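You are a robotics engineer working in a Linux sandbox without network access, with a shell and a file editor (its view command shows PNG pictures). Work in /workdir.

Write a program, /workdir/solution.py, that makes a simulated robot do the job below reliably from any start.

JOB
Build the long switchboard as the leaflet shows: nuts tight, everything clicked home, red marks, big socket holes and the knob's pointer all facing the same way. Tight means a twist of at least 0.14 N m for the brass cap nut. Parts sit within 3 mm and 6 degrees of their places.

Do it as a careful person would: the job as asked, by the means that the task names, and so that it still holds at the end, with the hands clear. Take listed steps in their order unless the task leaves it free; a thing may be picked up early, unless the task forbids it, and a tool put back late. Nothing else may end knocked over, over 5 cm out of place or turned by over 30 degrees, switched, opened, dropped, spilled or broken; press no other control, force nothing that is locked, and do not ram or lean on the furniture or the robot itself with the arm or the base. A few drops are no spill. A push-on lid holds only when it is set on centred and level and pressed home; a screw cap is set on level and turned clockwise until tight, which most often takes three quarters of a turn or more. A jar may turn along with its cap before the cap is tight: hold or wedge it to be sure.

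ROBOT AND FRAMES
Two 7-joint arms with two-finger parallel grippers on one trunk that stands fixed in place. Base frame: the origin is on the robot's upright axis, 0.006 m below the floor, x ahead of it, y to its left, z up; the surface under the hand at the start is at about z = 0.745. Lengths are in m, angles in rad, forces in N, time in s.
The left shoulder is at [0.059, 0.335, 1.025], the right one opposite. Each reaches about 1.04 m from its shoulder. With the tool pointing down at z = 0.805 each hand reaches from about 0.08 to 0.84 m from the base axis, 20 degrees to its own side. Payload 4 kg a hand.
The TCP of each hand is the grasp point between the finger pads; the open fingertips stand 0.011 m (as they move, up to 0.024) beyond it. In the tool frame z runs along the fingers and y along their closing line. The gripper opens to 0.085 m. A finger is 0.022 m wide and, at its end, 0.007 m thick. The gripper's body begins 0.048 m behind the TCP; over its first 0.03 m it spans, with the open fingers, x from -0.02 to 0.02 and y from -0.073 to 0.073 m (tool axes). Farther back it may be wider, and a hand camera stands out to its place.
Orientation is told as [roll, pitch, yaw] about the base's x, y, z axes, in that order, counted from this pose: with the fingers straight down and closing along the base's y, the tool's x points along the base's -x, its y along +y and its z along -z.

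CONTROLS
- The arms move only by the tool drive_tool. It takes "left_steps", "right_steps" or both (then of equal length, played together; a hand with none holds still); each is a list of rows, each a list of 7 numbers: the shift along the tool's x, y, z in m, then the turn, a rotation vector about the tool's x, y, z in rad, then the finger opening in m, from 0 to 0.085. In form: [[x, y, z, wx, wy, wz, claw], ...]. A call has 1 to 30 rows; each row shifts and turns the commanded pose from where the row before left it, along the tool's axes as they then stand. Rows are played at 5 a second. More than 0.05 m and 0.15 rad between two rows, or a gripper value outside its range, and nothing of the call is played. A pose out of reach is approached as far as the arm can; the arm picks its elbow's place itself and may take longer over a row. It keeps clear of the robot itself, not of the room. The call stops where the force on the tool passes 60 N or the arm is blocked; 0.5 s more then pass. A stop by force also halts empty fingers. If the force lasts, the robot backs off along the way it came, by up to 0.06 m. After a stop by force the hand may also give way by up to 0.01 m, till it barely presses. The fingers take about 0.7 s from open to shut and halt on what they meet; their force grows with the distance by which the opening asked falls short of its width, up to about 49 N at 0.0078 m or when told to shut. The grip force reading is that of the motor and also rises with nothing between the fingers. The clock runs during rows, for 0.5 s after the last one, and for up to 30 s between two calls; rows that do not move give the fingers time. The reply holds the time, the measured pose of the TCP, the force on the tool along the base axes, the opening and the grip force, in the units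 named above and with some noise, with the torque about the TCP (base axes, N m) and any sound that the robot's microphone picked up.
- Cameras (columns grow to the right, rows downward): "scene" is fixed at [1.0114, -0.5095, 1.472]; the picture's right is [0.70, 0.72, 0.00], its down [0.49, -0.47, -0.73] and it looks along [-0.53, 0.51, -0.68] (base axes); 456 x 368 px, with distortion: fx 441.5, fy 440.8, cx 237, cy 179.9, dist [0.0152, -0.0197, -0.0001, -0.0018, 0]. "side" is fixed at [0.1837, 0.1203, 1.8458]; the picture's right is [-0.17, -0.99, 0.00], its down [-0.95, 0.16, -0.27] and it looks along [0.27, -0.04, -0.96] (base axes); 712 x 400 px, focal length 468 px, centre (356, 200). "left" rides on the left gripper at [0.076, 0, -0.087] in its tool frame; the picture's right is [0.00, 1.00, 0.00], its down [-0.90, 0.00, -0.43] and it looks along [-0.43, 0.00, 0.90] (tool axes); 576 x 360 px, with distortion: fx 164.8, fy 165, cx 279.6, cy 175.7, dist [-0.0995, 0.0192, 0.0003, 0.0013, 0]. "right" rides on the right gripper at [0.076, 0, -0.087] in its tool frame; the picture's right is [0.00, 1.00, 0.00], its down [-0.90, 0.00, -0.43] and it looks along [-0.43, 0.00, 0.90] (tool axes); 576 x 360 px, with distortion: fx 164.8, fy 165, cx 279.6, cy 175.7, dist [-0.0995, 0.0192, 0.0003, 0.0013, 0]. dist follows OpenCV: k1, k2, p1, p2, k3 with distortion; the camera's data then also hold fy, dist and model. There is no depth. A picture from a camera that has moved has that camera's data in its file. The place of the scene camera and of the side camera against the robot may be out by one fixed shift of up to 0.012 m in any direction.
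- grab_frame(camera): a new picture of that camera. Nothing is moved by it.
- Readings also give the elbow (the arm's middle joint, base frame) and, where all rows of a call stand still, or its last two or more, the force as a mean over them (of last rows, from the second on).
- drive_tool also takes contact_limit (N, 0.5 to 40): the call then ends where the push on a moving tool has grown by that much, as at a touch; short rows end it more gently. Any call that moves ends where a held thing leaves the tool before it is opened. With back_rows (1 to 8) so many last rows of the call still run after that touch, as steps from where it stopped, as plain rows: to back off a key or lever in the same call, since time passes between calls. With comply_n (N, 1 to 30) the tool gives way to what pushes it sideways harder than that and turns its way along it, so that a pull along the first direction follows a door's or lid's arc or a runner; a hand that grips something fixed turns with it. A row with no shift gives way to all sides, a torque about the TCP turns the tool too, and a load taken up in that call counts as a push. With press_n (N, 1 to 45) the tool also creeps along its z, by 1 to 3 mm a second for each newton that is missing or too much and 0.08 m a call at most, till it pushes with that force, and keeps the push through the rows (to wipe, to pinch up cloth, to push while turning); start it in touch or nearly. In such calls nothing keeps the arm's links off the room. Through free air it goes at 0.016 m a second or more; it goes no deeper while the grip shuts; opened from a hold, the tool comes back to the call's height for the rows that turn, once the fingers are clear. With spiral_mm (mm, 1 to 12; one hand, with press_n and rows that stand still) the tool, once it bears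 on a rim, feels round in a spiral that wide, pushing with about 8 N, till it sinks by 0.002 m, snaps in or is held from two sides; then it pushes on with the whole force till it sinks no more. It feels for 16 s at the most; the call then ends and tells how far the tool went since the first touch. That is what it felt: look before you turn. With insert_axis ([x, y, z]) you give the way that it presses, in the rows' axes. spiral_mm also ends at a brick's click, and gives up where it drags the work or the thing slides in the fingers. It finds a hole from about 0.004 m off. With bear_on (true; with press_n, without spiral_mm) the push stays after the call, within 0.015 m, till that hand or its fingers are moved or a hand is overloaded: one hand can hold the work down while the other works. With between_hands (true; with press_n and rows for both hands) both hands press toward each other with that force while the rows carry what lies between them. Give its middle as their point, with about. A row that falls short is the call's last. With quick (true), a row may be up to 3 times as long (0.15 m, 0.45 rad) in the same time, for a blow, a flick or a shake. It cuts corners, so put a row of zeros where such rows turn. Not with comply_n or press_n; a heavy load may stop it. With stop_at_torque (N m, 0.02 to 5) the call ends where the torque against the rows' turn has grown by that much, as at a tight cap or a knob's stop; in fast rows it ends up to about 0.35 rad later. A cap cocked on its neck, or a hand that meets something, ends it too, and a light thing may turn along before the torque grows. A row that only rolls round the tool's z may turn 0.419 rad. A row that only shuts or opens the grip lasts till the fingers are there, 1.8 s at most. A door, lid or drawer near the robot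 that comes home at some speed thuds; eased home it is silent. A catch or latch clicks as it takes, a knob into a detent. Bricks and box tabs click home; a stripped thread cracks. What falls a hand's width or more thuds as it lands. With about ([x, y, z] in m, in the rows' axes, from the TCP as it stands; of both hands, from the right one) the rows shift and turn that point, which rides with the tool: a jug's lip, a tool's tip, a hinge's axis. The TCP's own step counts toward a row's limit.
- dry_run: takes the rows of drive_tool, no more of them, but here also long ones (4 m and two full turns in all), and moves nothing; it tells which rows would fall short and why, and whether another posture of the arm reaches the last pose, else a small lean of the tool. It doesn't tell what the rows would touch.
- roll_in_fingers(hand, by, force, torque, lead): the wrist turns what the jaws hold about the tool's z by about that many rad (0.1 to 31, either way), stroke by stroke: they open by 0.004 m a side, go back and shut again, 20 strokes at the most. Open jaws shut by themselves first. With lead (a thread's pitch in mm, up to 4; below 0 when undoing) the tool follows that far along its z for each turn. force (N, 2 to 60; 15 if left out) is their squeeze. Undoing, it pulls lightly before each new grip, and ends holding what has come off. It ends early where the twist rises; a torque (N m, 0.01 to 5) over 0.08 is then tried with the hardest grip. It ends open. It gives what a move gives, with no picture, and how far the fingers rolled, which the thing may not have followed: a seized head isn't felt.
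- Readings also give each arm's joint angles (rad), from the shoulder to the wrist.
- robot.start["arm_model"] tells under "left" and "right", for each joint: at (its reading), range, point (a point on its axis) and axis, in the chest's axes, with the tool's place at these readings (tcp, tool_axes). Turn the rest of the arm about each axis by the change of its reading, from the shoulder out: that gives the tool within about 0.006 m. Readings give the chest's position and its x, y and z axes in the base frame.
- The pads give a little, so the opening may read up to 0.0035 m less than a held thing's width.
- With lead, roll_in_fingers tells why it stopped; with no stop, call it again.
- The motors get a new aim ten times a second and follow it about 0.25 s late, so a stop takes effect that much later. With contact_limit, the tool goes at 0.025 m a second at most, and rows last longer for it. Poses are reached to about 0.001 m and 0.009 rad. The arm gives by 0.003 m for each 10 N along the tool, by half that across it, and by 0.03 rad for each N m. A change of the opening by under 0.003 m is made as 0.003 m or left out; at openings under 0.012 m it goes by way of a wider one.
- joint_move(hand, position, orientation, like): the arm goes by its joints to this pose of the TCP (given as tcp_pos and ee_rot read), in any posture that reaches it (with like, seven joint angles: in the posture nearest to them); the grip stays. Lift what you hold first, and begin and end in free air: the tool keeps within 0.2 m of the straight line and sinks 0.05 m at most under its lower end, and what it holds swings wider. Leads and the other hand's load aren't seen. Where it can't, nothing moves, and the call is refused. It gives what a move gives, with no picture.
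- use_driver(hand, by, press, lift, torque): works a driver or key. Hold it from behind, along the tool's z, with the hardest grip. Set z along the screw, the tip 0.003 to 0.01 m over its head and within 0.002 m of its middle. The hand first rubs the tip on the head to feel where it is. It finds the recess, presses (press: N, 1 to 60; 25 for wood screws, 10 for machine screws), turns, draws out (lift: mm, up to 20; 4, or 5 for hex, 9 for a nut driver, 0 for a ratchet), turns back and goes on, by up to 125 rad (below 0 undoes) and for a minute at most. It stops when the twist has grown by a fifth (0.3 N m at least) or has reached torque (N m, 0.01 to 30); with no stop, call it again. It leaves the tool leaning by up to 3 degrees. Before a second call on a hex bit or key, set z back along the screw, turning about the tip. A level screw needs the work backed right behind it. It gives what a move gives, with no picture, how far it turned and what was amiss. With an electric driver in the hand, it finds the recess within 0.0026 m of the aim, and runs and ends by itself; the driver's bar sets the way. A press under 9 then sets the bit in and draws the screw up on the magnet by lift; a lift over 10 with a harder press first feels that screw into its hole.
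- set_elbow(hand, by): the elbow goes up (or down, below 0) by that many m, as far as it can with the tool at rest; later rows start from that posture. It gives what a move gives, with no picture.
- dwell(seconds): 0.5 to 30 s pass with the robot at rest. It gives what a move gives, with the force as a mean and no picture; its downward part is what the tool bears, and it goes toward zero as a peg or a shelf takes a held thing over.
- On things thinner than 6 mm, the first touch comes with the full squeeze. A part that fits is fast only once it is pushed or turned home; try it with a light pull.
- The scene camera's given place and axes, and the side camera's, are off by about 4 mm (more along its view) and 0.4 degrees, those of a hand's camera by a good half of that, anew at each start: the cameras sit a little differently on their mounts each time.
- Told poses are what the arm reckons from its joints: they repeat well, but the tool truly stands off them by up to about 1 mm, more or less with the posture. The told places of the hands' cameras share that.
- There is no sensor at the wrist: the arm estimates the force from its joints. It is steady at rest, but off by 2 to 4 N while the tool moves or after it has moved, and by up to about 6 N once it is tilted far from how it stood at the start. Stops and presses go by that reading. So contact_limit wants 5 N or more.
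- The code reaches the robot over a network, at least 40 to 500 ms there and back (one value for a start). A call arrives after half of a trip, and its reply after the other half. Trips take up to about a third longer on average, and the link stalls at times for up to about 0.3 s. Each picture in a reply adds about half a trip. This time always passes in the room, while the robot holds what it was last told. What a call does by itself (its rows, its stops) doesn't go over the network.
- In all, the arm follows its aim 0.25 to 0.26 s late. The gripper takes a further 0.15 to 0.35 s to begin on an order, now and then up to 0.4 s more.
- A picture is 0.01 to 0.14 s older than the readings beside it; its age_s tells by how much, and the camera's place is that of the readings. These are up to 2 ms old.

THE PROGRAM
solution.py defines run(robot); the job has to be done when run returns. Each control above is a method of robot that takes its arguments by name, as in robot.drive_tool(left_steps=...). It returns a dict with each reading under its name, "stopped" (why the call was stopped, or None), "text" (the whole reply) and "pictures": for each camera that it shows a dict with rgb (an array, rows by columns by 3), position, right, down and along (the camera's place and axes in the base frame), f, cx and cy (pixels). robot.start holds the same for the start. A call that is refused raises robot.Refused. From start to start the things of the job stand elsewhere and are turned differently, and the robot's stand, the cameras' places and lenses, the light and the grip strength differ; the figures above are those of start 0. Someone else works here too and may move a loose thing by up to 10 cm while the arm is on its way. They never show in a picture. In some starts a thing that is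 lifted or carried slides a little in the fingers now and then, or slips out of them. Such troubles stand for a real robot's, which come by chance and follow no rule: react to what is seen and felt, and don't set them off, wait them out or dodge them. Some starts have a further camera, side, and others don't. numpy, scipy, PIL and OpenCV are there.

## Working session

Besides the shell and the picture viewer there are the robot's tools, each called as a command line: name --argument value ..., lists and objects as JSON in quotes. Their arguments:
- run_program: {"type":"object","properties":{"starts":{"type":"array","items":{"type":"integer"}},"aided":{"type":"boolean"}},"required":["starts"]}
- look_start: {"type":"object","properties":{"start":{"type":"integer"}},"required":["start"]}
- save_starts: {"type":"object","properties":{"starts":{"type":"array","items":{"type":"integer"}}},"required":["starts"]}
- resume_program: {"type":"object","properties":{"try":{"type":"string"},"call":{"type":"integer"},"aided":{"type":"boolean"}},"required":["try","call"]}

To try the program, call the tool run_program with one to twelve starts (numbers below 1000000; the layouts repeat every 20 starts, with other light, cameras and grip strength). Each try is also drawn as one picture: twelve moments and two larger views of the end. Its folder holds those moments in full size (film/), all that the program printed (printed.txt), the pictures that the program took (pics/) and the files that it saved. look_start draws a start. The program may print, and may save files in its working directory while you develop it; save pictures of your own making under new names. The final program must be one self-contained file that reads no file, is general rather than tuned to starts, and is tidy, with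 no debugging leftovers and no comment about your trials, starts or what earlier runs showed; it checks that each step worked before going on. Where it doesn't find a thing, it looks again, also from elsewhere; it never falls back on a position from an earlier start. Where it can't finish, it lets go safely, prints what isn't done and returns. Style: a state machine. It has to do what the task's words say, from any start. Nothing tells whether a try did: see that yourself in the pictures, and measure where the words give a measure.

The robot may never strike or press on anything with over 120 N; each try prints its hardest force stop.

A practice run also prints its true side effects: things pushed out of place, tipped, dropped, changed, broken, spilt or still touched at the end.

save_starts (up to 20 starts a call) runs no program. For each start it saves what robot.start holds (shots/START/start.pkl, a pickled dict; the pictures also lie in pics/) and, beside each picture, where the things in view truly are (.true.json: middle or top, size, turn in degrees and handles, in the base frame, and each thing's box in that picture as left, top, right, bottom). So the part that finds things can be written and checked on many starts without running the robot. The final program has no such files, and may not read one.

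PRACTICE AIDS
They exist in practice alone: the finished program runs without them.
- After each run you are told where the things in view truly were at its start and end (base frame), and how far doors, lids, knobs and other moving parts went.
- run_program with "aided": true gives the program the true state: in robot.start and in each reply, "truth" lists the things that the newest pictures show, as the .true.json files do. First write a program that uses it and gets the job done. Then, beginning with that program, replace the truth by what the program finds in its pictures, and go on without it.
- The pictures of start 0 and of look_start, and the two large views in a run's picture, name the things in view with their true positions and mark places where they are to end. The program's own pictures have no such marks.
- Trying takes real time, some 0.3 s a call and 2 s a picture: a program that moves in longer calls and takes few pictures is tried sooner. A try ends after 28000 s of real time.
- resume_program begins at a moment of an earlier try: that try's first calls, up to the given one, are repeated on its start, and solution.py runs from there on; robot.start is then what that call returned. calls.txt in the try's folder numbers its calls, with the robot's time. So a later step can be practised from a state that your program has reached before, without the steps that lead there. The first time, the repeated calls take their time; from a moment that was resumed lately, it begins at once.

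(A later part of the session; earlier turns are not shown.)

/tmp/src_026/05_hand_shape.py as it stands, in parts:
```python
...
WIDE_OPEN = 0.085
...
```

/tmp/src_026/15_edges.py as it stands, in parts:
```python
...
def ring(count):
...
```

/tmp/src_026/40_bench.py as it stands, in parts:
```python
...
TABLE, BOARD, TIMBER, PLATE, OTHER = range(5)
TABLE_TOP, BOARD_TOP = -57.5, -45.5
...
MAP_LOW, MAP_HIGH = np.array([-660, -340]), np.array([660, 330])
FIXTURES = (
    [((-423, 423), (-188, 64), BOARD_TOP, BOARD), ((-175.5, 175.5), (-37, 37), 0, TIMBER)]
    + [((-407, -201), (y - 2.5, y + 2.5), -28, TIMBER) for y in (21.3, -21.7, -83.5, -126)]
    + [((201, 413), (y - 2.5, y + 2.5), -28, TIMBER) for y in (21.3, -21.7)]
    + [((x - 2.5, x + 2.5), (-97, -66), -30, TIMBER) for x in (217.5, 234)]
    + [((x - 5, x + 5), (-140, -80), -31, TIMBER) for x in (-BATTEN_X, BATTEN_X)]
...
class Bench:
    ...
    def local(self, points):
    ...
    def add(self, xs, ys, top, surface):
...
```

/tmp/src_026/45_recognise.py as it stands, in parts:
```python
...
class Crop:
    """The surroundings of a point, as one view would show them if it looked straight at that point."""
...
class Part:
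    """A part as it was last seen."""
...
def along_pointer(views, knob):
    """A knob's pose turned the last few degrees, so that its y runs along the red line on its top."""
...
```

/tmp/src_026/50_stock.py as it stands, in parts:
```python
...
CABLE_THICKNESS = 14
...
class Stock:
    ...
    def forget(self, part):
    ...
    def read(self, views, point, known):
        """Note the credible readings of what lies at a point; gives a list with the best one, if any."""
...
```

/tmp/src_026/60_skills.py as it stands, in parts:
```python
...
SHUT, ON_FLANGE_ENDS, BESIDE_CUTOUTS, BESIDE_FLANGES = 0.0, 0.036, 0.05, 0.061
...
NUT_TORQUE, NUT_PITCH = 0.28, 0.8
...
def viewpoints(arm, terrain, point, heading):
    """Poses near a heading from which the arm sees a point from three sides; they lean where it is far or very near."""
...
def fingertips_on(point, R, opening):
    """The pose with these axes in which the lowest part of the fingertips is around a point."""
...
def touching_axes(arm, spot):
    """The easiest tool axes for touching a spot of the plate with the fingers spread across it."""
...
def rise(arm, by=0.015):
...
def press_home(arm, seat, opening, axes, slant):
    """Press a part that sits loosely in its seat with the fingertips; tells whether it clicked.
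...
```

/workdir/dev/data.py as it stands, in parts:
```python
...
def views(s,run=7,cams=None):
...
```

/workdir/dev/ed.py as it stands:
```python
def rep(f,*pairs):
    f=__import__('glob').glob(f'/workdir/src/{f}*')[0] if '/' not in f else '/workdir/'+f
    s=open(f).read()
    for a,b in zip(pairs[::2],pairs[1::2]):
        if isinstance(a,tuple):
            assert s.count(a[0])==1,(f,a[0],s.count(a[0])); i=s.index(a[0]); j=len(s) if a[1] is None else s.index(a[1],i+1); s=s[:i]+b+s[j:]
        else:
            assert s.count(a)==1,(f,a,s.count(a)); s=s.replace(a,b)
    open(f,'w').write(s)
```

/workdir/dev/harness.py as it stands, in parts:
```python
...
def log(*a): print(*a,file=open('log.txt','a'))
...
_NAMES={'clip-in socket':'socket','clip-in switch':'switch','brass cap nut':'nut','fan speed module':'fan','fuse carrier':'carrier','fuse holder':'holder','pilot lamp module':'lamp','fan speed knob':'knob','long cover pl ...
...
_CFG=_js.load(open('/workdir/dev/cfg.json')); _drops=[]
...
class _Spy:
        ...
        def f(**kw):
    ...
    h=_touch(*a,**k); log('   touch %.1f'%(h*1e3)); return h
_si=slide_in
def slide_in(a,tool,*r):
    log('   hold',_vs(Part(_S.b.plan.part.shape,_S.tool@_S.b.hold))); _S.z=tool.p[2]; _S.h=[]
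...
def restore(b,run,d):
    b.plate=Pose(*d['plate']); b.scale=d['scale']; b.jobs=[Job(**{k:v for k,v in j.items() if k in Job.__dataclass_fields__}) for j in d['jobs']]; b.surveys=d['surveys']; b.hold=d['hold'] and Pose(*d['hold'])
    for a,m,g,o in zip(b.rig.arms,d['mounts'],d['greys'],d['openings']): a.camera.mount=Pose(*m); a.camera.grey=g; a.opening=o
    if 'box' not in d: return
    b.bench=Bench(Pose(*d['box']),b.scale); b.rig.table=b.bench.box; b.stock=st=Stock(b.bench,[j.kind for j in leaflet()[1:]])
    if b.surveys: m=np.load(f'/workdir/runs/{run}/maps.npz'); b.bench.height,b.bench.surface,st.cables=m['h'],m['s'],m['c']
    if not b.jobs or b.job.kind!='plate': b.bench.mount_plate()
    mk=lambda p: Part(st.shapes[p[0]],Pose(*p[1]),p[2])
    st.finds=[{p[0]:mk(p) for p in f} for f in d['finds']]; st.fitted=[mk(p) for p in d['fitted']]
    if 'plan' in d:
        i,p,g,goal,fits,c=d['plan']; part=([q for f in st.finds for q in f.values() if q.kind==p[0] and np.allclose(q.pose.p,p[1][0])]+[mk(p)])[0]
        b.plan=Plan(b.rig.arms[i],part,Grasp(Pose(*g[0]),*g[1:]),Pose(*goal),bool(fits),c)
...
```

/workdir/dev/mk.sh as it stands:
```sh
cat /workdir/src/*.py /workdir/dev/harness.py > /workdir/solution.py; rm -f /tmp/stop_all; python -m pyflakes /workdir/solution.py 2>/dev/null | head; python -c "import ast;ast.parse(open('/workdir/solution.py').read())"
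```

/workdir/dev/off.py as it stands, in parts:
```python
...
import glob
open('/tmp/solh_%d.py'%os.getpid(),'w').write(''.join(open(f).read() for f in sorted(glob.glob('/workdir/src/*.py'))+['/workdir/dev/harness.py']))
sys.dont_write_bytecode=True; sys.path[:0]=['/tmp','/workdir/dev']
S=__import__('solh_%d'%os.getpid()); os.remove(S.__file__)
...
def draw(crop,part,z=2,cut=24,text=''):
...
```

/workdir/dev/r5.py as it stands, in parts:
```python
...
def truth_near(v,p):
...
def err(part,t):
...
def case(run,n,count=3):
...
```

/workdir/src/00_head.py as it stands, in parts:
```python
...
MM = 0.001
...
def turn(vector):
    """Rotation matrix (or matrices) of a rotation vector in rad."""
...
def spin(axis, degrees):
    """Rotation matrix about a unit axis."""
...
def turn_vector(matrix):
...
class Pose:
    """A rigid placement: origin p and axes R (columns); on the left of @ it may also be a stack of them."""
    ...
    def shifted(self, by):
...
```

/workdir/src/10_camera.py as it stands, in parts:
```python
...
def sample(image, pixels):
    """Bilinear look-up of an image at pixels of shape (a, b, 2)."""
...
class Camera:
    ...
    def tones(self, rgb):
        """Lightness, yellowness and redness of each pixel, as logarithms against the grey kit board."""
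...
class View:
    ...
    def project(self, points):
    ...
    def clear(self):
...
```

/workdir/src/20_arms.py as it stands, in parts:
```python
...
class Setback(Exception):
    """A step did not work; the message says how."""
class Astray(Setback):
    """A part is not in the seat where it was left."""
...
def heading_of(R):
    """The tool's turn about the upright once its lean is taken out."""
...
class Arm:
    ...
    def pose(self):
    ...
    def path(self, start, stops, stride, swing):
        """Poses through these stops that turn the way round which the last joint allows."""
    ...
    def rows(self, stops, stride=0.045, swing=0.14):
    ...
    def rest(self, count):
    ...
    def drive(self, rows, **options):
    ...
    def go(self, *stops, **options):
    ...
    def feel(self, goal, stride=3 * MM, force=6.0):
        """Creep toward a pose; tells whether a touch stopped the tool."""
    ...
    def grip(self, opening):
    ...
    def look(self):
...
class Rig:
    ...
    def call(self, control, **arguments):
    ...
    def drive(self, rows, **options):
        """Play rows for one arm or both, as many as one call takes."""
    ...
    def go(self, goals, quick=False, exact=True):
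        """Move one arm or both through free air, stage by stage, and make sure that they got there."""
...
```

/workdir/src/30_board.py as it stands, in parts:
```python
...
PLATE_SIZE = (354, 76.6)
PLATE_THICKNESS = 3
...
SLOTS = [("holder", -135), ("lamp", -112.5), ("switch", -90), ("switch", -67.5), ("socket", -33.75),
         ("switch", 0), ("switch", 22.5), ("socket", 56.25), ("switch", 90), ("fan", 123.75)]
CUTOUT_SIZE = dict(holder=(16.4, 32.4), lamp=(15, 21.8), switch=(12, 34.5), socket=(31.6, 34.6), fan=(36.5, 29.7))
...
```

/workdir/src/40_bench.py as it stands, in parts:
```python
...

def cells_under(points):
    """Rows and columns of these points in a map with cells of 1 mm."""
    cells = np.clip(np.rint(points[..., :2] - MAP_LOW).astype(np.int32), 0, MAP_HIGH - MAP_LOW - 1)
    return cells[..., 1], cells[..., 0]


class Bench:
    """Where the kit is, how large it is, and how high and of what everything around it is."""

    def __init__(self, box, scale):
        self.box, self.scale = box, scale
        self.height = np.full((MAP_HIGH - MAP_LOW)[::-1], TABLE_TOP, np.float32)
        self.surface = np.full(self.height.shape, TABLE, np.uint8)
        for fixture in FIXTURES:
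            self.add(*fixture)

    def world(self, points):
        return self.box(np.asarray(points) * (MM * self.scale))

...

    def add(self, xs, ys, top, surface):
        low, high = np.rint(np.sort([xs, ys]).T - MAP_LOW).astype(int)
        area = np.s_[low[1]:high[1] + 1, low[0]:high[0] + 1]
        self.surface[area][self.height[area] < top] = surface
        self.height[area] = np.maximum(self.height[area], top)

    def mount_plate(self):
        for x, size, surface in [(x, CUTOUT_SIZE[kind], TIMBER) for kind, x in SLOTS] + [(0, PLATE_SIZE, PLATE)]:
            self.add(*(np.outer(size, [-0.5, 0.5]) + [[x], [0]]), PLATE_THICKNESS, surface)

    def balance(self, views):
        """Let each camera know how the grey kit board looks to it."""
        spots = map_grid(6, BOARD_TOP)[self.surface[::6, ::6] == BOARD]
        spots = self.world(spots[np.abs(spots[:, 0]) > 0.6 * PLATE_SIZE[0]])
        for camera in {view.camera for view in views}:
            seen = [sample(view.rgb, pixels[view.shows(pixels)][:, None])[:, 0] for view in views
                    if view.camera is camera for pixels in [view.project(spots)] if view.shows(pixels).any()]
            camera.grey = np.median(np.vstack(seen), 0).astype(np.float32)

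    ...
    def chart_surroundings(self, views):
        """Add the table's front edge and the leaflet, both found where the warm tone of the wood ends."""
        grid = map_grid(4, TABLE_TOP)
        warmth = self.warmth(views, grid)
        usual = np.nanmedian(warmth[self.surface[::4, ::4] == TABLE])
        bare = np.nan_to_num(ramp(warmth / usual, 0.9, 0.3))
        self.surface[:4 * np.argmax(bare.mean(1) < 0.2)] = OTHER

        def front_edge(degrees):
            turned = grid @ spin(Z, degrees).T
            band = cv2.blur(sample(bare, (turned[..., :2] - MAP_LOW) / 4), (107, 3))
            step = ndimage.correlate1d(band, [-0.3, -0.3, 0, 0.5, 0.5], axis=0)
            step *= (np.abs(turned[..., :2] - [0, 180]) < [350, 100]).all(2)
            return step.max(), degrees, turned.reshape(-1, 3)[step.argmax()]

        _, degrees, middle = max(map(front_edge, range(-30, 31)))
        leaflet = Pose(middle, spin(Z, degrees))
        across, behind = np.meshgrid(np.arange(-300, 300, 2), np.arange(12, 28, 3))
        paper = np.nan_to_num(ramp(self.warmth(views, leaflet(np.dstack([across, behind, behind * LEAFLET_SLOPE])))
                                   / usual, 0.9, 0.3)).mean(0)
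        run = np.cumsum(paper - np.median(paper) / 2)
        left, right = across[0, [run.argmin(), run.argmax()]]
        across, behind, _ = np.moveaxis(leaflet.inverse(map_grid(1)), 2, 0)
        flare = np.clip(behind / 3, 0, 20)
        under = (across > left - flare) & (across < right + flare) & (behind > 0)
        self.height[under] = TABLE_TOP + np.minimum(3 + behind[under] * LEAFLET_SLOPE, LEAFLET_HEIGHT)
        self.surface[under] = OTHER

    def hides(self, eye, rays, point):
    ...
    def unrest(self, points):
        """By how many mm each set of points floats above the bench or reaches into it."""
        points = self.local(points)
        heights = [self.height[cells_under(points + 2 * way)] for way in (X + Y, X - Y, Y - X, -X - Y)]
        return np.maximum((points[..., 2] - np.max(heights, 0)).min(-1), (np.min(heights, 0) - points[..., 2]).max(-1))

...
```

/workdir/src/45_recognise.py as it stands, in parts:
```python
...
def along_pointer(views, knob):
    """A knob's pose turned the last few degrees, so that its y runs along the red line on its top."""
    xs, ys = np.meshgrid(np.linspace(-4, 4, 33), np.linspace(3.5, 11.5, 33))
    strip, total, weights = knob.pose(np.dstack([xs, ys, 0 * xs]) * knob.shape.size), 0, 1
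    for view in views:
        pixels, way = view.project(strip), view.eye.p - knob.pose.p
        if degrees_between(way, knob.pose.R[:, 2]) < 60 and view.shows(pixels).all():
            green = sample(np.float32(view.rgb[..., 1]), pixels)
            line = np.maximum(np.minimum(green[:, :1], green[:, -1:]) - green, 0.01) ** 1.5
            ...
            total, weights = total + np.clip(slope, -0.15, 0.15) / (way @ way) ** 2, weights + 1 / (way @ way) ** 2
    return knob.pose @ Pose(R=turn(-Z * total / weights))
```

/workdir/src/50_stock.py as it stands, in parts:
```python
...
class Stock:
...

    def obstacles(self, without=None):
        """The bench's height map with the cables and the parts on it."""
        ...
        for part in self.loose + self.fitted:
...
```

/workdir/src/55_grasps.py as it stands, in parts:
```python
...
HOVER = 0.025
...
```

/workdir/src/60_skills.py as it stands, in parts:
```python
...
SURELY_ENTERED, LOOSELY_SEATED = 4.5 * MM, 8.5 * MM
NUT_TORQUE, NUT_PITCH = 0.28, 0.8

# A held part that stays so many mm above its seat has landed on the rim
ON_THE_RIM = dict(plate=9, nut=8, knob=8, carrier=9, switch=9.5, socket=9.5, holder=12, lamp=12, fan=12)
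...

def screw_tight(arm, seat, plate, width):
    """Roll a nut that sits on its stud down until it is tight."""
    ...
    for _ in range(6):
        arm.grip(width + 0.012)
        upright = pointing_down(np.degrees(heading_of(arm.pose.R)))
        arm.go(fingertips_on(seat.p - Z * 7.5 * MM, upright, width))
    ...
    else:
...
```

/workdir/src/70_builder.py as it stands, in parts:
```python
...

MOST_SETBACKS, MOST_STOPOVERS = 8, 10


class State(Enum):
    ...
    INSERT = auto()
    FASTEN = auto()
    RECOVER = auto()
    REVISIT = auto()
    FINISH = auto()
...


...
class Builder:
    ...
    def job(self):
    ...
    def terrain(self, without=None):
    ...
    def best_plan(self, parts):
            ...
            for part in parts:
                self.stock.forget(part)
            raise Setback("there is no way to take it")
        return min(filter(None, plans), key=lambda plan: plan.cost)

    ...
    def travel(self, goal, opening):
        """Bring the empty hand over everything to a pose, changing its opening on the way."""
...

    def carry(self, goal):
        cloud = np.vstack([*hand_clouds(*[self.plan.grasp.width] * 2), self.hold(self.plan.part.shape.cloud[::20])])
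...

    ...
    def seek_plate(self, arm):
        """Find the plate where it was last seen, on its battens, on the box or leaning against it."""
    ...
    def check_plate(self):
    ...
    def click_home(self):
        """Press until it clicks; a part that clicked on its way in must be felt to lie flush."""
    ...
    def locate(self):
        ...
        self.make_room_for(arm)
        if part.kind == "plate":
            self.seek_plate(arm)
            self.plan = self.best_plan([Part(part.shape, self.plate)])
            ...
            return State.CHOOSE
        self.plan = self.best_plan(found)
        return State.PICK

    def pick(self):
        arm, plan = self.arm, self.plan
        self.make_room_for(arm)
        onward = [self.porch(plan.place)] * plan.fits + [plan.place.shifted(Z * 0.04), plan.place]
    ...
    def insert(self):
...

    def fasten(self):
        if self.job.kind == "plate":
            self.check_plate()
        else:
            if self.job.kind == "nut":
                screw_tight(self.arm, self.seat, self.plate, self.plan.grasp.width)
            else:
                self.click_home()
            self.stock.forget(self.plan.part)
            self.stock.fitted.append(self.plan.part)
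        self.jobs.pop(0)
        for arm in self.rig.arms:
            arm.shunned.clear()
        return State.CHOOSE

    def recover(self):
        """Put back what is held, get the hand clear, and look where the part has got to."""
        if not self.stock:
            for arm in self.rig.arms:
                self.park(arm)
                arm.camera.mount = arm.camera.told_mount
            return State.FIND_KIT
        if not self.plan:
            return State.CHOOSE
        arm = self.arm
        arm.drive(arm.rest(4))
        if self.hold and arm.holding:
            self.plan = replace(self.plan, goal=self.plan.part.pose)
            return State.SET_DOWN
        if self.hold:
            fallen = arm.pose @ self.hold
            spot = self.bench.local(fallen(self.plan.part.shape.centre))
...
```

```bash
cd /workdir && for s in 1 6 12; do echo "== $s"; grep -n '!!\|SURVEY' -B1 runs/028_start$s/log.txt | grep -v 'slipped out' | cut -c1-190 | tail -32; done
```

```text
== 1
4:@41 85s SURVEY k0.962 missing 0 cpu 21 MB 206 
--
32-@274 796s socket at +56 mm [330.  96. -38.] t65 sc1943 r set c18 w53 gap5 off0 d2 th67 lean 3/46 -> [297. -95.] t22 <[-0.4 -0.3 -0.2] yaw0 tilt65>
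34:@298 831s socket at +56 mm !! not found
35:@309 860s SURVEY k0.962 missing 0 cpu 39 MB 238 
--
56-@490 1110s switch at +22 mm [-388.    2.  -30.] t0 sc1485 l FIT c9 w53 gap5 off0 d4 th0 lean 0/0 <[ 0.  -0.2 -1.8] yaw0 tilt0>
58-@519 1148s switch at +22 mm [  5. -74. -30.] t53 sc574 l set c44 w53 gap2 off-0 d-3 th90 lean 44/44 -> [  -4. -123.] t53 <[-1.9 -1.4  3.6] yaw147 tilt70>
59:  !! PICK @530 the fingers closed to 0 mm instead of 53 mm
60:  !! LOCATE @541 there is no way to take it
61:@541 1183s switch at +22 mm !! not found
62:@556 1220s SURVEY k0.962 missing 0 cpu 77 MB 242 
63-@587 1258s switch at +22 mm [-328.   15.  -25.] t174 sc1132 l set c38 w32 gap5 off-6 d0 th142 lean 31/43 -> [ -65. -122.] t100 <[-2.6 -0.5 12.2] yaw-0 tilt8>
64:  !! PICK @601 the fingers closed to 25 mm instead of 32 mm
--
67-   in 15.0 s12.4 13.1 s10.4 10.5 s10.7
68:  !! INSERT @643 it did not enter its seat
69-@658 1384s switch at +22 mm [-328.   16.  -25.] t162 sc1046 l set c41 w32 gap5 off-6 d0 th142 lean 19/43 -> [ -65. -122.] t100 <[-3.4  0.2 11.7] yaw1 tilt9>
70:  !! PICK @669 the fingers closed to 25 mm instead of 32 mm
71-@680 1413s switch at +22 mm [-329.   16.  -25.] t176 sc1106 l set c56 w32 gap5 off-0 d4 th180 lean 4/4 -> [ -60. -125.] t176 <[-2.2 -0.3 12.2] yaw0 tilt10>
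72:  !! PICK @691 the fingers closed to 0 mm instead of 32 mm
--
77-   heard snap 35
78:  !! LOCATE @743 there is no way to take it
79:@743 1548s switch at +90 mm !! not found
80:@759 1568s switch at +90 mm !! not found
81:@770 1594s SURVEY k0.962 missing 0 cpu 114 MB 243 
82:  !! LOCATE @800 there is no way to take it
83:@800 1634s switch at +90 mm !! not found
84:@817 1653s switch at +90 mm !! not found
85:@828 1679s SURVEY k0.962 missing 0 cpu 141 MB 245 
86-@859 1709s holder at -135 mm [-266.  -50.  -32.] t0 sc1624 l FIT c0 w53 gap5 off0 d4 th0 lean 0/0 <[-0.8  0.1 -1.4] yaw0 tilt0>
== 6
--
17-@163 458s nut at -163 mm [ 266. -125.  -38.] t0 sc414 l FIT c2 w18 gap5 off0 d4 th0 lean 0/0 <[-0.3 -0.7  1.1] yaw87 tilt0>
--
33-@289 821s socket at +56 mm [436. -88. -38.] t27 sc2498 r FIT c8 w53 gap5 off0 d4 th0 lean 27/0 <[ 0.2 -0.   0. ] yaw0 tilt28>
35:@328 869s socket at +56 mm !! not found
36:@339 907s SURVEY k0.968 missing 1 cpu 34 MB 234 
37:@375 945s SURVEY k0.968 missing 1 cpu 35 MB 234 
38:@410 981s SURVEY k0.968 missing 1 cpu 36 MB 234 
--
49-@524 1122s switch at +0 mm [-190.   84.  -43.] t0 sc1485 l FIT c2 w53 gap5 off6 d6 th0 lean 0/0 <[-0.2 -0.9 -1.1] yaw1 tilt0>
51-@550 1160s switch at +0 mm [-44. -92. -30.] t54 sc441 r set c21 w53 gap5 off-6 d2 th38 lean 23/38 -> [300. -95.] t0 <[-0.9 -2.5  5. ] yaw146 tilt70>
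52:  !! PICK @562 the fingers closed to 0 mm instead of 53 mm
--
65-@712 1432s switch at +90 mm [ 60. -95. -35.] t70 sc832 r set c25 w53 gap5 off0 d4 th60 lean 10/54 -> [360. -95.] t6 <[-0.4 -1.2  0.5] yaw-2 tilt70>
66:  !! PICK @730 the fingers met something on their way in
67-@739 1458s switch at +90 mm [  59. -104.  -35.] t70 sc859 l set c25 w53 gap5 off-6 d2 th52 lean 18/52 -> [ -60. -125.] t0 <[ 0.  -1.2  0.5] yaw-0 tilt70>
68:  !! PICK @752 the fingers met something on their way in
69-@766 1494s switch at +90 mm [  59. -105.  -35.] t70 sc837 l set c27 w53 gap5 off0 d-0 th68 lean 3/3 -> [  -5. -124.] t70 <[-0.4 -1.6  0.7] yaw0 tilt70>
70:  !! PICK @778 the fingers met something on their way in
71-@786 1522s switch at +90 mm [  59. -105.  -35.] t70 sc880 l set c25 w53 gap5 off0 d2 th68 lean 3/3 -> [ -65. -124.] t70 <[-0.4 -1.8  0.9] yaw-2 tilt70>
--
79-@878 1664s holder at -135 mm [-466.  -86.  -44.] t0 sc1711 l FIT c0 w53 gap5 off0 d4 th0 lean 0/0 <[ 0.9 -1.  -0. ] yaw-1 tilt0>
--
86-@939 1752s lamp at -112 mm [-315. -163.  -30.] t0 sc1396 l FIT c0 w53 gap5 off0 d4 th0 lean 0/0 <[ 0.5 -0.6 -0.1] yaw-180 tilt0>
88:@967 1789s lamp at -112 mm !! not found
89:@977 1808s lamp at -112 mm !! not found
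--
97-@1086 1970s fan at +124 mm [321.  88. -43.] t0 sc2462 r FIT c2 w53 gap5 off0 d4 th0 lean 0/0 <[0.6 0.3 0.2] yaw0 tilt0>
--
105-@1180 2101s knob at +124 mm [ 395. -197.  -44.] t36 sc717 r set c15 w25 gap5 off-6 d4 th38 lean 8/37 -> [ 300. -125.] t0 <[-0.1 -0.1  0.4] yaw-1 tilt36>
--
113-@1270 2227s carrier at -135 mm [360. -95. -38.] t90 sc891 r set c25 w30 gap5 off-6 d2 th45 lean 45/45 -> [ 300. -125.] t0 <[ 0.  -0.5  0.9] yaw-2 tilt90>
== 12
57-@566 1207s switch at +0 mm [ -62. -126.  -31.] t0 sc1450 l FIT c2 w53 gap5 off0 d4 th0 lean 0/0 <[-0.9  0.  -1.7] yaw-0 tilt0>
59-@593 1244s switch at +0 mm [-2.  3. 16.] t160 sc963 r set c41 w33 gap5 off6 d0 th135 lean 41/35 -> [295. -98.] t100 <[ 2.9  0.6 11.4] yaw4 tilt20>
60:  !! PICK @603 the fingers closed to 25 mm instead of 33 mm
61-@616 1280s switch at +0 mm [-1.  2. 16.] t157 sc1059 r set c41 w33 gap5 off6 d0 th142 lean 31/43 -> [ 295. -128.] t100 <[ 3.4  0.4 11.3] yaw5 tilt21>
62:  !! PICK @627 the fingers closed to 25 mm instead of 33 mm
63-@637 1309s switch at +0 mm [ 1. -1. 12.] t23 sc958 l FIT c21 w53 gap5 off6 d0 th15 lean 17/15 <[-0.6 -3.5 -0.1] yaw4 tilt22>
64:  !! PICK @648 the fingers closed to 40 mm instead of 53 mm
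65-@662 1345s switch at +0 mm [-1.  4. 16.] t158 sc1003 r set c44 w33 gap5 off-6 d-0 th135 lean 34/35 -> [295. -98.] t100 <[ 3.1  1.5 10.8] yaw-175 tilt18>
66:  !! PICK @672 the fingers closed to 25 mm instead of 33 mm
67-@684 1382s switch at +0 mm [ 0.  4. 16.] t164 sc1034 r set c44 w33 gap5 off-6 d-0 th135 lean 43/35 -> [295. -98.] t100 <[ 3.1 -1.2 11.5] yaw-179 tilt16>
68:  !! PICK @696 the fingers closed to 25 mm instead of 33 mm
69-@708 1417s switch at +0 mm [-0.  4. 16.] t158 sc1090 l set c43 w33 gap5 off-6 d0 th142 lean 25/43 -> [ -5. -92.] t100 <[ 3.   1.1 11.1] yaw5 tilt16>
70:  !! PICK @719 the fingers closed to 25 mm instead of 33 mm
71-@732 1453s switch at +0 mm [-1.  3. 15.] t159 sc1020 l set c44 w33 gap5 off6 d0 th142 lean 27/43 -> [  -5. -122.] t100 <[ 2.5  1.7 10.3] yaw4 tilt16>
72:  !! PICK @743 the fingers closed to 25 mm instead of 33 mm
--
76-   touch 15.2
77:  !! FASTEN @785 it is not in its seat
78-   touch 15.1
79:  !! FASTEN @798 it is not in its seat
80-@804 1561s switch at +22 mm [22. -1.  9.] t180 sc822 r set c41 w33 gap5 off6 d0 th135 lean 45/35 -> [295. -98.] t100 <[-0.9  0.4 13.6] yaw-1 tilt0>
81:  !! PICK @816 the fingers closed to 25 mm instead of 33 mm
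82-@830 1598s switch at +22 mm [23. -0. 10.] t163 sc827 l set c37 w33 gap5 off6 d0 th142 lean 20/43 -> [  -5. -122.] t100 <[ 0.2 -1.6 14.5] yaw0 tilt0>
--
85-   heard snap None
86:  !! PICK @869 the fingers closed to 0 mm instead of 33 mm
87-@882 1675s switch at +22 mm [22.  1.  9.] t180 sc801 r set c52 w33 gap5 off-6 d2 th180 lean 0/0 -> [300. -95.] t180 <[ 0.6 -0.9 14. ] yaw-0 tilt0>
88:  !! PICK @895 the fingers closed to 0 mm instead of 33 mm
89-@906 1706s switch at +22 mm [23.  0.  9.] t180 sc805 l set c49 w33 gap5 off-6 d-0 th150 lean 30/50 -> [ -5. -92.] t100 <[-0.1 -1.7 14.2] yaw-0 tilt0>
90:  !! PICK @917 the fingers closed to 25 mm instead of 33 mm
91-@931 1744s switch at +22 mm [24.  1.  9.] t171 sc739 l set c38 w33 gap5 off6 d0 th142 lean 29/43 -> [  -5. -122.] t100 <[ 0.5 -3.3 14.5] yaw-0 tilt0>
93-@955 1780s switch at +90 mm [-239. -215.  -47.] t70 sc1095 l set c31 w53 gap5 off-0 d-3 th68 lean 3/2 -> [  -5. -123.] t70 <[ 0.7  0.9 -0.4] yaw1 tilt70>
```

```bash
cd /workdir && cat dev/r5.py; cat dev/r11.py; cat dev/mock.py | head -60
```

```text
"""Re-run every LOCATE of some runs offline and compare with the truth. usage: r5.py out.pkl run..."""
import sys; sys.path.insert(0,'/workdir/dev')
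from off import *
from multiprocessing import Pool
def locates(run):
    E=[e for e in events(run) if e['e']=='state']; Vn=[e['n'] for e in events(run) if e['e']=='view']
    return [(run,a['n'],c) for a,z in zip(E,E[1:]) if a['state']=='LOCATE' and a['jobs'][0]['kind']!='plate' for c in [sum(a['n']<n<=z['n'] for n in Vn)] if c>=3]
def truth_near(v,p):
    T=[t for t in v.truth or [] if t['name'] in S._NAMES and 'plate' not in t['name']]
    return min(T,key=lambda t:np.linalg.norm(t['centre']-p))
def err(part,t):
    c=part.shape.corners; c=part.pose((c.min(0)+c.max(0))/2); sym=SYMMETRY.get(part.kind,360 if t['tilt']<100 else 180)
    yaw=(np.degrees(np.arctan2(part.pose.R[1,0],part.pose.R[0,0]))-t['yaw']+sym/2)%sym-sym/2
    return (c-t['centre'])*1e3,yaw*(part.kind!='nut'),part.pose.tilt-t['tilt']
def case(run,n,count=3):
    b=B(run,n); views=V(run,b,n,count); return b,views,b.plan.part
def one(a):
    b,views,part=case(*a); t=truth_near(views[-1],part.centre)
    if np.linalg.norm(t['centre']-part.centre)>.03 or np.linalg.norm(np.subtract(truth_near(views[0],part.centre)['centre'],t['centre']))>.002: return None
    b.stock.forget(part); t0=time.process_time(); got=b.stock.read(views,part.centre,b.stock.loose+b.stock.fitted); kind=S._NAMES[t['name']]
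    f=b.stock.finds[-1]; p=f.get(kind)
    return dict(run=a[0],n=a[1],count=a[2],kind=kind,tilt=t['tilt'],score=p and p.score,err=p and err(p,t),rival=max([(q.score,k) for k,q in f.items() if k!=kind],default=(0,'')),cpu=time.process_time()-t0,margin=p and getattr(p,'margin',0))
def bad(r): return r['score'] is None or np.linalg.norm(r['err'][0][:2])>2.5 or abs(r['err'][0][2])>3.5 or abs(r['err'][1])>(3 if r['tilt']<20 else 8)and not 85<r['tilt']<95 or abs(r['err'][2])>7 or r['rival'][0]>r['score']
if __name__=='__main__':
    jobs=[j for pat in sys.argv[2:] for run in sorted(glob.glob(f'/workdir/runs/{pat}_start*')) for j in locates(os.path.basename(run))]
    if len(sys.argv)==2: jobs=[(r['run'],r['n'],3) for i,r in enumerate(pickle.load(open('/tmp/r5a.pkl','rb'))) if bad(r) or r['tilt']>5 and r['kind']!='carrier' or i%12==0]
    R=[r for r in Pool(2).map(one,jobs,4) if r]; pickle.dump(R,open(sys.argv[1],'wb'))
    print(len(R),'cases, cpu %.1f'%np.mean([r['cpu'] for r in R]),'bad',sum(map(bad,R)))
    for r in filter(bad,R): print(r['run'][1:3]+r['run'][9:].rjust(3),r['n'],r['kind'],'t%d'%r['tilt'],r['score'] and '%.0f %s y%.0f t%.0f'%(r['score'],*r['err']),'%.0f %s'%r['rival'])
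"""first survey of runs, offline, against truth: python dev/r11.py 020 023 (or full run names)"""
import sys; sys.path.insert(0,'/workdir/dev')
from off import *
from calls import runs
from multiprocessing import Pool
def one(run):
    E=[e for e in events(run) if e['e']=='state' and e['state']=='SURVEY' and e['surveys']==0]
    if not E: return run+' none'
    n=E[0]['n']; b=B(run,n); vs=V(run,b,n,18); t0=time.process_time()
    b.bench.balance(vs); b.bench.chart_surroundings(vs); b.stock.update(vs)
    T={}
    for v in vs:
        for t in v.truth or []:
            if t['name'] in S._NAMES and 'plate' not in t['name']: T[tuple(np.round(t['centre'][:2],2)),t['name']]=t
    L=b.stock.loose; o=[]
    for t in T.values():
        d=[np.linalg.norm(p.centre-t['centre']) for p in L]; p=L[np.argmin(d)]
        if min(d)>0.012 or p.kind!=S._NAMES[t['name']] or abs(p.pose.tilt-t['tilt'])>25: o.append('%s t%d@%s->%s t%d d%.0f'%(S._NAMES[t['name']],t['tilt'],b.bench.local(np.array(t['centre']))[:2].round(),p.kind,p.pose.tilt,min(d)*1e3))
    extra=[max(f.values(),key=lambda p:p.score-LEAST_SCORE[p.kind]) for f in b.stock.finds if f and not any(p in L for p in f.values())]
    return '%s miss%d reads%d %.0fs nuts %s extra %s %s'%(run,b.stock.missing,len(b.stock.finds),time.process_time()-t0,[int(p.score) for p in L if p.kind=='nut'],[(p.kind,int(p.score),*b.bench.local(p.centre)[:2].astype(int).tolist()) for p in extra],o)
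if __name__=='__main__':
    with Pool(2,maxtasksperchild=2) as P:
        for s in P.imap(one,[r for a in sys.argv[1:] for r in ([a] if '_' in a else runs(a))]): print(s,flush=True)
"""Kinematic mock: runs the state machine from a checkpoint with stubbed perception, to catch plain errors."""
import os,sys,pickle,tempfile,random
os.environ['OPENBLAS_NUM_THREADS']='1'
os.system('sh /workdir/dev/mk.sh'); sys.dont_write_bytecode=True; sys.path.insert(0,'/workdir')
import solution as S
from solution import *
run_=sys.argv[1]; trouble=float(sys.argv[2]) if len(sys.argv)>2 else 0
os.chdir(tempfile.mkdtemp()); st=pickle.load(open(f'/workdir/runs/{run_}/start.pkl','rb'))
class M:
    class Refused(Exception): pass
    start=st; r=dict(st)
    def drive_tool(s,**k):
        r=s.r=dict(s.r,stopped=None,heard='snap' if k.get('press_n',0)>20 and random.random()<.4 else None)
        for a in b.rig.arms:
            rows=k.get(a.name+'_steps')
            if not rows: continue
            P=a.pose; lim=3 if k.get('quick') else 1; assert len(rows)<=30
            for w in rows:
                assert all(type(x) is float for x in w) and np.linalg.norm(w[:3])<=.05*lim and np.linalg.norm(w[3:6])<=.15*lim and 0<=w[6]<=.085,w
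                P=P@Pose(w[:3],turn(w[3:6]))
                d=np.linalg.norm(a.to_wrist(P.p,P.R))
                if not a.span[0]-.02<d<a.span[1]+.013: print('reach',b.job,state,round(d,3))
            r[a.name+'_elbow']=sum(a.elbow_circle(P)[:2]); r[a.name+'_tcp_pos']=P.p; r[a.name+'_ee_rot']=Rotation.from_matrix(P.R@TOOL_DOWN).as_euler('xyz')
            r[a.name+'_joint angles']=[0]*6+[-a.side*a.winding(P.p,P.R)[1]]; r[a.name+'_grip_width']=w[6] or (b.plan.grasp.width if state is not State.FASTEN else 0)
            if w[6]==0 and random.random()<trouble: r['stopped']=random.choice(['the held thing left the tool','force'])
            r['time_s']+=len(rows)/5+.7
        return r
    def roll_in_fingers(s,**k): return dict(s.r,stopped='rose to the torque')
    def dry_run(s,**k): return dict(text='every row is in reach')
    def set_elbow(s,**k): return s.r
    joint_move=set_elbow
    def grab_frame(s,camera):
        a=b.rig.arms[HANDS.index(camera)]; E=a.pose@a.camera.told_mount
        return dict(pictures={camera:dict(st['pictures'][camera],position=E.p,right=E.R[:,0],down=E.R[:,1],along=E.R[:,2])})
S._S=S._Spy(M()); b=S._S.b=Builder(S._S); restore(b,run_,[e for e in events(run_) if e.get('state')=='CHOOSE'][0])
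S.refit=lambda v,p,*a: (p,Fit(0,1,1,0)); S.spot_plate=lambda *a: None
f=Arm.feel; Arm.feel=lambda a,g,*r: f(a,g.shifted(Z*.0075),*r)+1 if sys._getframe(1).f_code.co_name=='touch' else f(a,g,*r)
def upd(s,views,near=None):
    p=b.plan.part; t=p.pose.tilt; g=p.pose
    if b.job.stopovers:
        r=max(x for x in RESTS[p.kind] if x<=t+10); R=spin(unit(np.cross(g.R[:,2],Z)),t-r)@g.R; q=p.centre-R@p.shape.centre; q[2]=p.corners[:,2].min()-np.min(p.shape.corners@R[2]); g=Pose(q,R)
    s.expect(Part(p.shape,g,2000))
Stock.update=upd
state=State.CHOOSE
while state is not State.DONE: state=b.step(state)
import time; print('robot s',S._S.t,'calls',S._S.n,'cpu',time.process_time())
```

```bash
cd /workdir && cp -r src /tmp/src_029 && cd dev && cat > /tmp/e1.py <<'EOF'
import sys; sys.path.insert(0,'/workdir/dev')
from ed import rep
rep('40','''        for fixture in FIXTURES:
            self.add(*fixture)
''','''        for fixture in FIXTURES:
            self.add(*fixture)
        self.floor = self.height.copy()
''','''    """Where the kit is, how large it is, and how high and of what everything around it is."""''',
'''    """Where the kit is, how large it is, and how high and of what everything around it is.

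    The hands keep above the height; loose parts rest on the floor, in which the plate's cut-outs are open.
    """''',
('    def add(self, xs','    def balance'),'''    def add(self, xs, ys, top, surface):
        area = map_area(xs, ys)
        self.surface[area][self.height[area] < top] = surface
        self.height[area] = np.maximum(self.height[area], top)

    def mount_plate(self):
        plate, *cutouts = [np.outer(size, [-0.5, 0.5]) + [[x], [0]]
                           for x, size in [(0, PLATE_SIZE)] + [(x, CUTOUT_SIZE[kind]) for kind, x in SLOTS]]
        self.floor[map_area(*plate)] = PLATE_THICKNESS
        for cutout in cutouts:
            self.add(*cutout, PLATE_THICKNESS, TIMBER)
            self.floor[map_area(*cutout)] = BOARD_TOP
        self.add(*plate, PLATE_THICKNESS, PLATE)

''','''def cells_under''','''def map_area(xs, ys):
    low, high = np.rint(np.sort([xs, ys]).T - MAP_LOW).astype(int)
    return np.s_[low[1]:high[1] + 1, low[0]:high[0] + 1]


def cells_under''','heights = [self.height[cells_under(points + 2','heights = [self.floor[cells_under(points + 2',
'''        self.surface[under] = OTHER
''','''        self.surface[under], self.floor[under] = OTHER, self.height[under]
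''')
rep('50',('    def obstacles',None),'''    def stamp(self, part, height):
        points = self.bench.local(part.pose(part.shape.cloud))
        np.maximum.at(height, cells_under(points), points[:, 2])

    def note_fitted(self, part):
        self.forget(part)
        self.fitted.append(part)
        self.stamp(part, self.bench.floor)

    def obstacles(self, without=None):
        """The bench's height map with the cables and the parts on it."""
        height = self.bench.height + CABLE_THICKNESS * np.kron(self.cables, np.ones((2, 2), np.uint8))
        for part in self.loose + self.fitted:
            if part is not without:
                self.stamp(part, height)
        return height


''')
rep('dev/harness.py',"st.fitted=[mk(p) for p in d['fitted']]","[st.note_fitted(mk(p)) for p in d['fitted']]")
EOF
python /tmp/e1.py; cat > r14.py <<'EOF'
"""r14.py run:call[:kind] ... re-read LOCATE cases with crops"""
from r5 import *
ims=[]
for a in sys.argv[1:]:
    run,n=a.split(':')[:2]; b,views,part=case(run,int(n)); t=truth_near(views[-1],part.centre); kind=S._NAMES[t['name']]
    b.stock.forget(part); known=b.stock.loose+b.stock.fitted; c=np.array(t['centre'])
    print(a,kind,'t',t['tilt'],b.bench.local(c).round(),'from expected',((c-part.centre)*1e3).round())
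    for st in (part.centre,c):
        b.stock.read(views,st,known); f=b.stock.finds.pop(); p=f.get(kind)
        print('   ',p and ('%.0f %s y%.0f t%.0f'%(p.score,*err(p,t))),{k:int(q.score) for k,q in f.items() if k!=kind})
    ims+=[draw(Crop(b.bench,v,c),p,2,16) for v in views]
cv2.imwrite('/tmp/a.png',np.vstack([np.hstack(ims[i:i+6]) for i in range(0,len(ims)-5,6)])[...,::-1])
EOF
python r14.py 028_start1:519 028_start6:328 028_start6:550 028_start12:593 028_start12:804 028_start6:967
```

```text
028_start1:519 switch t 70 [  7. -71. -36.] from expected [ 0. 15.  2.]
    574 [-1.9 -1.4  3.6] y147 t-17 {'lamp': 540, 'holder': 582, 'knob': 266}
    750 [-1.1 -0.1  1.1] y-0 t-10 {'lamp': 586, 'holder': 617, 'knob': 276}
028_start6:328 socket t 79 [ 57. -50. -20.] from expected [-7. -1. 18.]
    None {}
    None {'switch': 358, 'lamp': 325, 'holder': 357, 'knob': 292, 'carrier': 267}
028_start6:550 switch t 70 [-43. -90. -37.] from expected [-4. 18.  1.]
    441 [-0.9 -2.5  5. ] y146 t-16 {'lamp': 458, 'holder': 465}
    488 [-0.6  0.5  2. ] y3 t-18 {'lamp': 477, 'holder': 492}
028_start12:593 switch t 20 [-1.  1.  9.] from expected [ 8.  0. -3.]
    1224 [-1.2 -0.2 -1.3] y0 t-0 {'lamp': 902, 'holder': 912, 'socket': 639, 'knob': 366}
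    1221 [-1.2 -0.3 -1.4] y0 t-1 {'lamp': 904, 'holder': 913, 'socket': 628, 'knob': 368}
028_start12:804 switch t 0 [22.  0. -1.] from expected [ 1. -0. -2.]
    1181 [-1.  -0.1 -0.7] y0 t0 {'lamp': 904, 'holder': 817, 'socket': 850, 'knob': 382}
    1175 [-1.  -0.2 -0.8] y0 t0 {'lamp': 904, 'holder': 816, 'socket': 829, 'knob': 381}
028_start6:967 lamp t 180 [-47. -78. -34.] from expected [ -3. -65. -11.]
    None {'holder': 302}
    721 [  14.1 -103.8   17.5] y-80 t-55 {'switch': 657, 'holder': 770, 'socket': 900, 'fan': 664, 'knob': 453}
```

View /tmp/a.png

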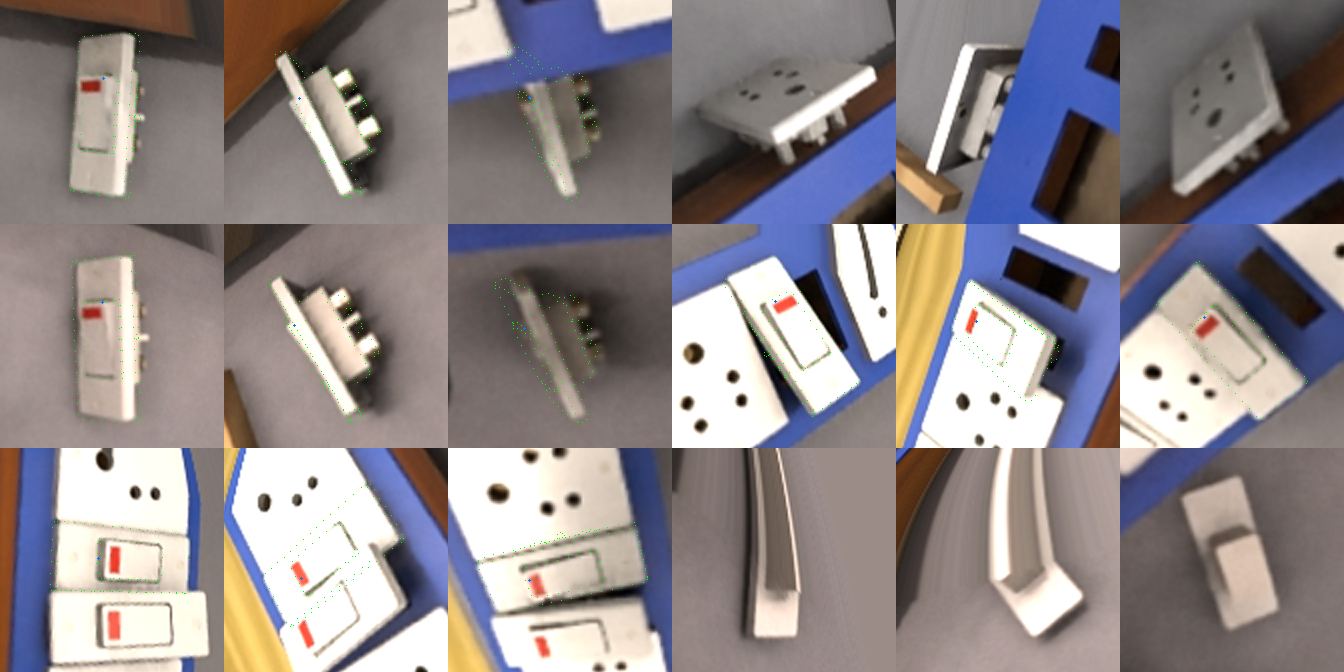

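```bash
cd /workdir/dev && cat > /tmp/e2.py <<'EOF'
import sys; sys.path.insert(0,'/workdir/dev')
from ed import rep
rep('45','''    return knob.pose @ Pose(R=turn(-Z * total / weights))
''','''    return knob.pose @ Pose(R=turn(-Z * total / weights))


def pointer_turn(views, knob):
    """By how many degrees an upright knob is turned beyond its pose, or None where its red line is not seen."""
    spokes = knob.pose(ring(120)[:, None] * np.linspace(4, 11, 15)[:, None] * knob.shape.size)
    redness = np.mean([view.camera.tones(sample(view.rgb, view.project(spokes)))[2] for view in views], (0, 2))
    if redness.max() - np.median(redness) < 0.05:
        return None
    found = replace(knob, pose=knob.pose @ Pose(R=spin(Z, 3 * redness.argmax() - 90)))
    for _ in range(3):
        found.pose = along_pointer(views, found)
    return float(np.degrees(turn_vector(knob.pose.R.T @ found.pose.R)[2]))
''')
rep('60','''def screw_tight''','''def twist(arm, seat, width, degrees):
    """Turn a mounted knob, with the fingers passing through the line across the plate."""
    across = seat.inverse @ fingertips_on(seat.p - Z * 9 * MM, touching_axes(arm, seat), width)
    first, last = (seat @ Pose(R=spin(Z, share * degrees)) @ across for share in (-0.5, 0.5))
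    arm.go(first.shifted(Z * HOVER))
    arm.feel(first)
    arm.grip(SHUT)
    if abs(arm.width - width) > 3 * MM:
        raise Setback("the fingers did not close on it")
    arm.drive(arm.rows([last], swing=0.04) + arm.rest(2), stop_at_torque=0.4)
    arm.grip(width + FINGER_ROOM)
    rise(arm, HOVER)


def screw_tight''','''        arm.grip(width + 0.012)
        upright''','''        arm.grip(width + FINGER_ROOM)
        upright''','''    arm.grip(width + 0.012)
    rise''','''    arm.grip(width + FINGER_ROOM)
    rise''','NUT_TORQUE, NUT_PITCH = 0.28, 0.8\n','NUT_TORQUE, NUT_PITCH = 0.28, 0.8\nFINGER_ROOM = 12 * MM\n')
rep('70','    FASTEN = auto()\n','    FASTEN = auto()\n    POINT = auto()\n',
'''    def carry(self, goal):''','''    def look_around(self, point, R):
        """Three close views of a point, with the hand turned about like these axes and another way after a setback."""
        views, heading = [], np.degrees(heading_of(R)) + (0, 45, -45)[int(self.job.setbacks) % 3]
        for tool in viewpoints(self.arm, self.terrain(), point, heading):
            self.travel(tool, WIDE_OPEN)
            views.append(self.arm.look())
        return views

    def carry(self, goal):''',
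('''        if part.kind == "plate":
            self.seek_plate(arm)''','''        self.stock.forget(part)
        others'''),'''        if part.kind == "plate" or self.job.setbacks >= 1:
            self.seek_plate(arm)
        if part.kind == "plate":
            self.plan = self.best_plan([Part(part.shape, self.plate)])
            return State.PICK
        views = self.look_around(part.centre, self.plan.pick.R)
''','''        self.plan = self.best_plan(found)
        return State.PICK
''','''        self.plan = self.best_plan(found)
        if np.linalg.norm(self.plan.part.centre - part.centre) > 12 * MM and self.job.setbacks < MOST_SETBACKS:
            self.job.setbacks += 0.3
            return State.LOCATE
        return State.PICK
''',
('    def fasten(self):','    def recover'),'''    def fasten(self):
        if self.job.kind == "plate":
            self.check_plate()
        elif self.job.kind == "nut":
            screw_tight(self.arm, self.seat, self.plate, self.plan.grasp.width)
        else:
            self.click_home()
        return State.POINT if self.job.kind == "knob" else State.TICK_OFF

    def point(self):
        """Look where the knob points, and turn it until it faces the way of the red marks."""
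        arm, seat, width = self.arm, self.seat, self.plan.grasp.width
        above = fingertips_on(seat.p + Z * HOVER, touching_axes(arm, seat), width)
        for _ in range(5):
            degrees = pointer_turn(self.look_around(seat.p, above.R), replace(self.plan.part, pose=seat))
            if degrees is None:
                raise Astray("its pointer is not in sight")
            if abs(degrees) < POINTER_TOLERANCE:
                return State.TICK_OFF
            self.travel(above, width + FINGER_ROOM)
            twist(arm, seat, width, -np.clip(degrees, -60, 60))
        raise Setback("it does not turn with the fingers")

    def tick_off(self):
        if self.jobs.pop(0).kind != "plate":
            self.stock.note_fitted(self.plan.part)
        for arm in self.rig.arms:
            arm.shunned.clear()
        return State.CHOOSE

''','    POINT = auto()\n','    POINT = auto()\n    TICK_OFF = auto()\n','MOST_SETBACKS, MOST_STOPOVERS = 8, 10\n','MOST_SETBACKS, MOST_STOPOVERS = 8, 10\nPOINTER_TOLERANCE = 2.5\n')
rep('dev/harness.py','_si=slide_in\n','''_pt=pointer_turn
def pointer_turn(views,knob):
    d=_pt(views,knob); T={t['name']:t for t in _S.truth or []}; k=T.get('fan speed knob'); p=T.get('long cover plate'); f=T.get('fan speed module')
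    log('   pointer',d and round(d,1),k and p and f and 'true %d dz %.0f'%(k['yaw']-p['yaw'],(k['centre'][2]-f['centre'][2])*1e3)); return d
_tk=take
def take(arm,plan):
    h=_tk(arm,plan)
    if plan.part.kind=='knob' and plan.fits and _CFG.get('knob'): h=h@Pose(R=spin(Z,_rn.choice([-1,1])*_rn.choice(_CFG['knob'])))
    return h
_tw=twist
def twist(arm,seat,*a):
    _tw(arm,seat,*a)
    if _CFG.get('repress'): log('   repress clicked',press_home(arm,seat,SHUT,centring_axes,.18))
_si=slide_in
''')
rep('dev/mock.py','Stock.update=upd','Stock.update=upd; S.pointer_turn=lambda *a: random.choice([0,5,-80])')
EOF
python /tmp/e2.py && timeout 550 python mock.py 028_start3 2>&1 | tail -20
```

```text
reach nut at -163 mm State.SET_DOWN 0.24
reach nut at -163 mm State.SET_DOWN 0.236
reach nut at -163 mm State.SET_DOWN 0.236
reach nut at -163 mm State.SET_DOWN 0.239
switch at -90 mm, FASTEN: it did not click home
switch at +22 mm, FASTEN: it did not click home
switch at +90 mm, FASTEN: it did not click home
holder at -135 mm, FASTEN: it did not click home
knob at +124 mm, FASTEN: it did not click home
knob at +124 mm, POINT: it does not turn with the fingers
The switchboard is built.
robot s 1054.2000000000003 calls 806 cpu 22.120302177
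```

```bash
cd /workdir && echo '{"drop":{},"skip":["nut","socket","switch","holder","lamp","carrier"],"knob":[4,7,12,25],"repress":1}' > dev/cfg.json && sh dev/mk.sh
```

```text
(no output)
```

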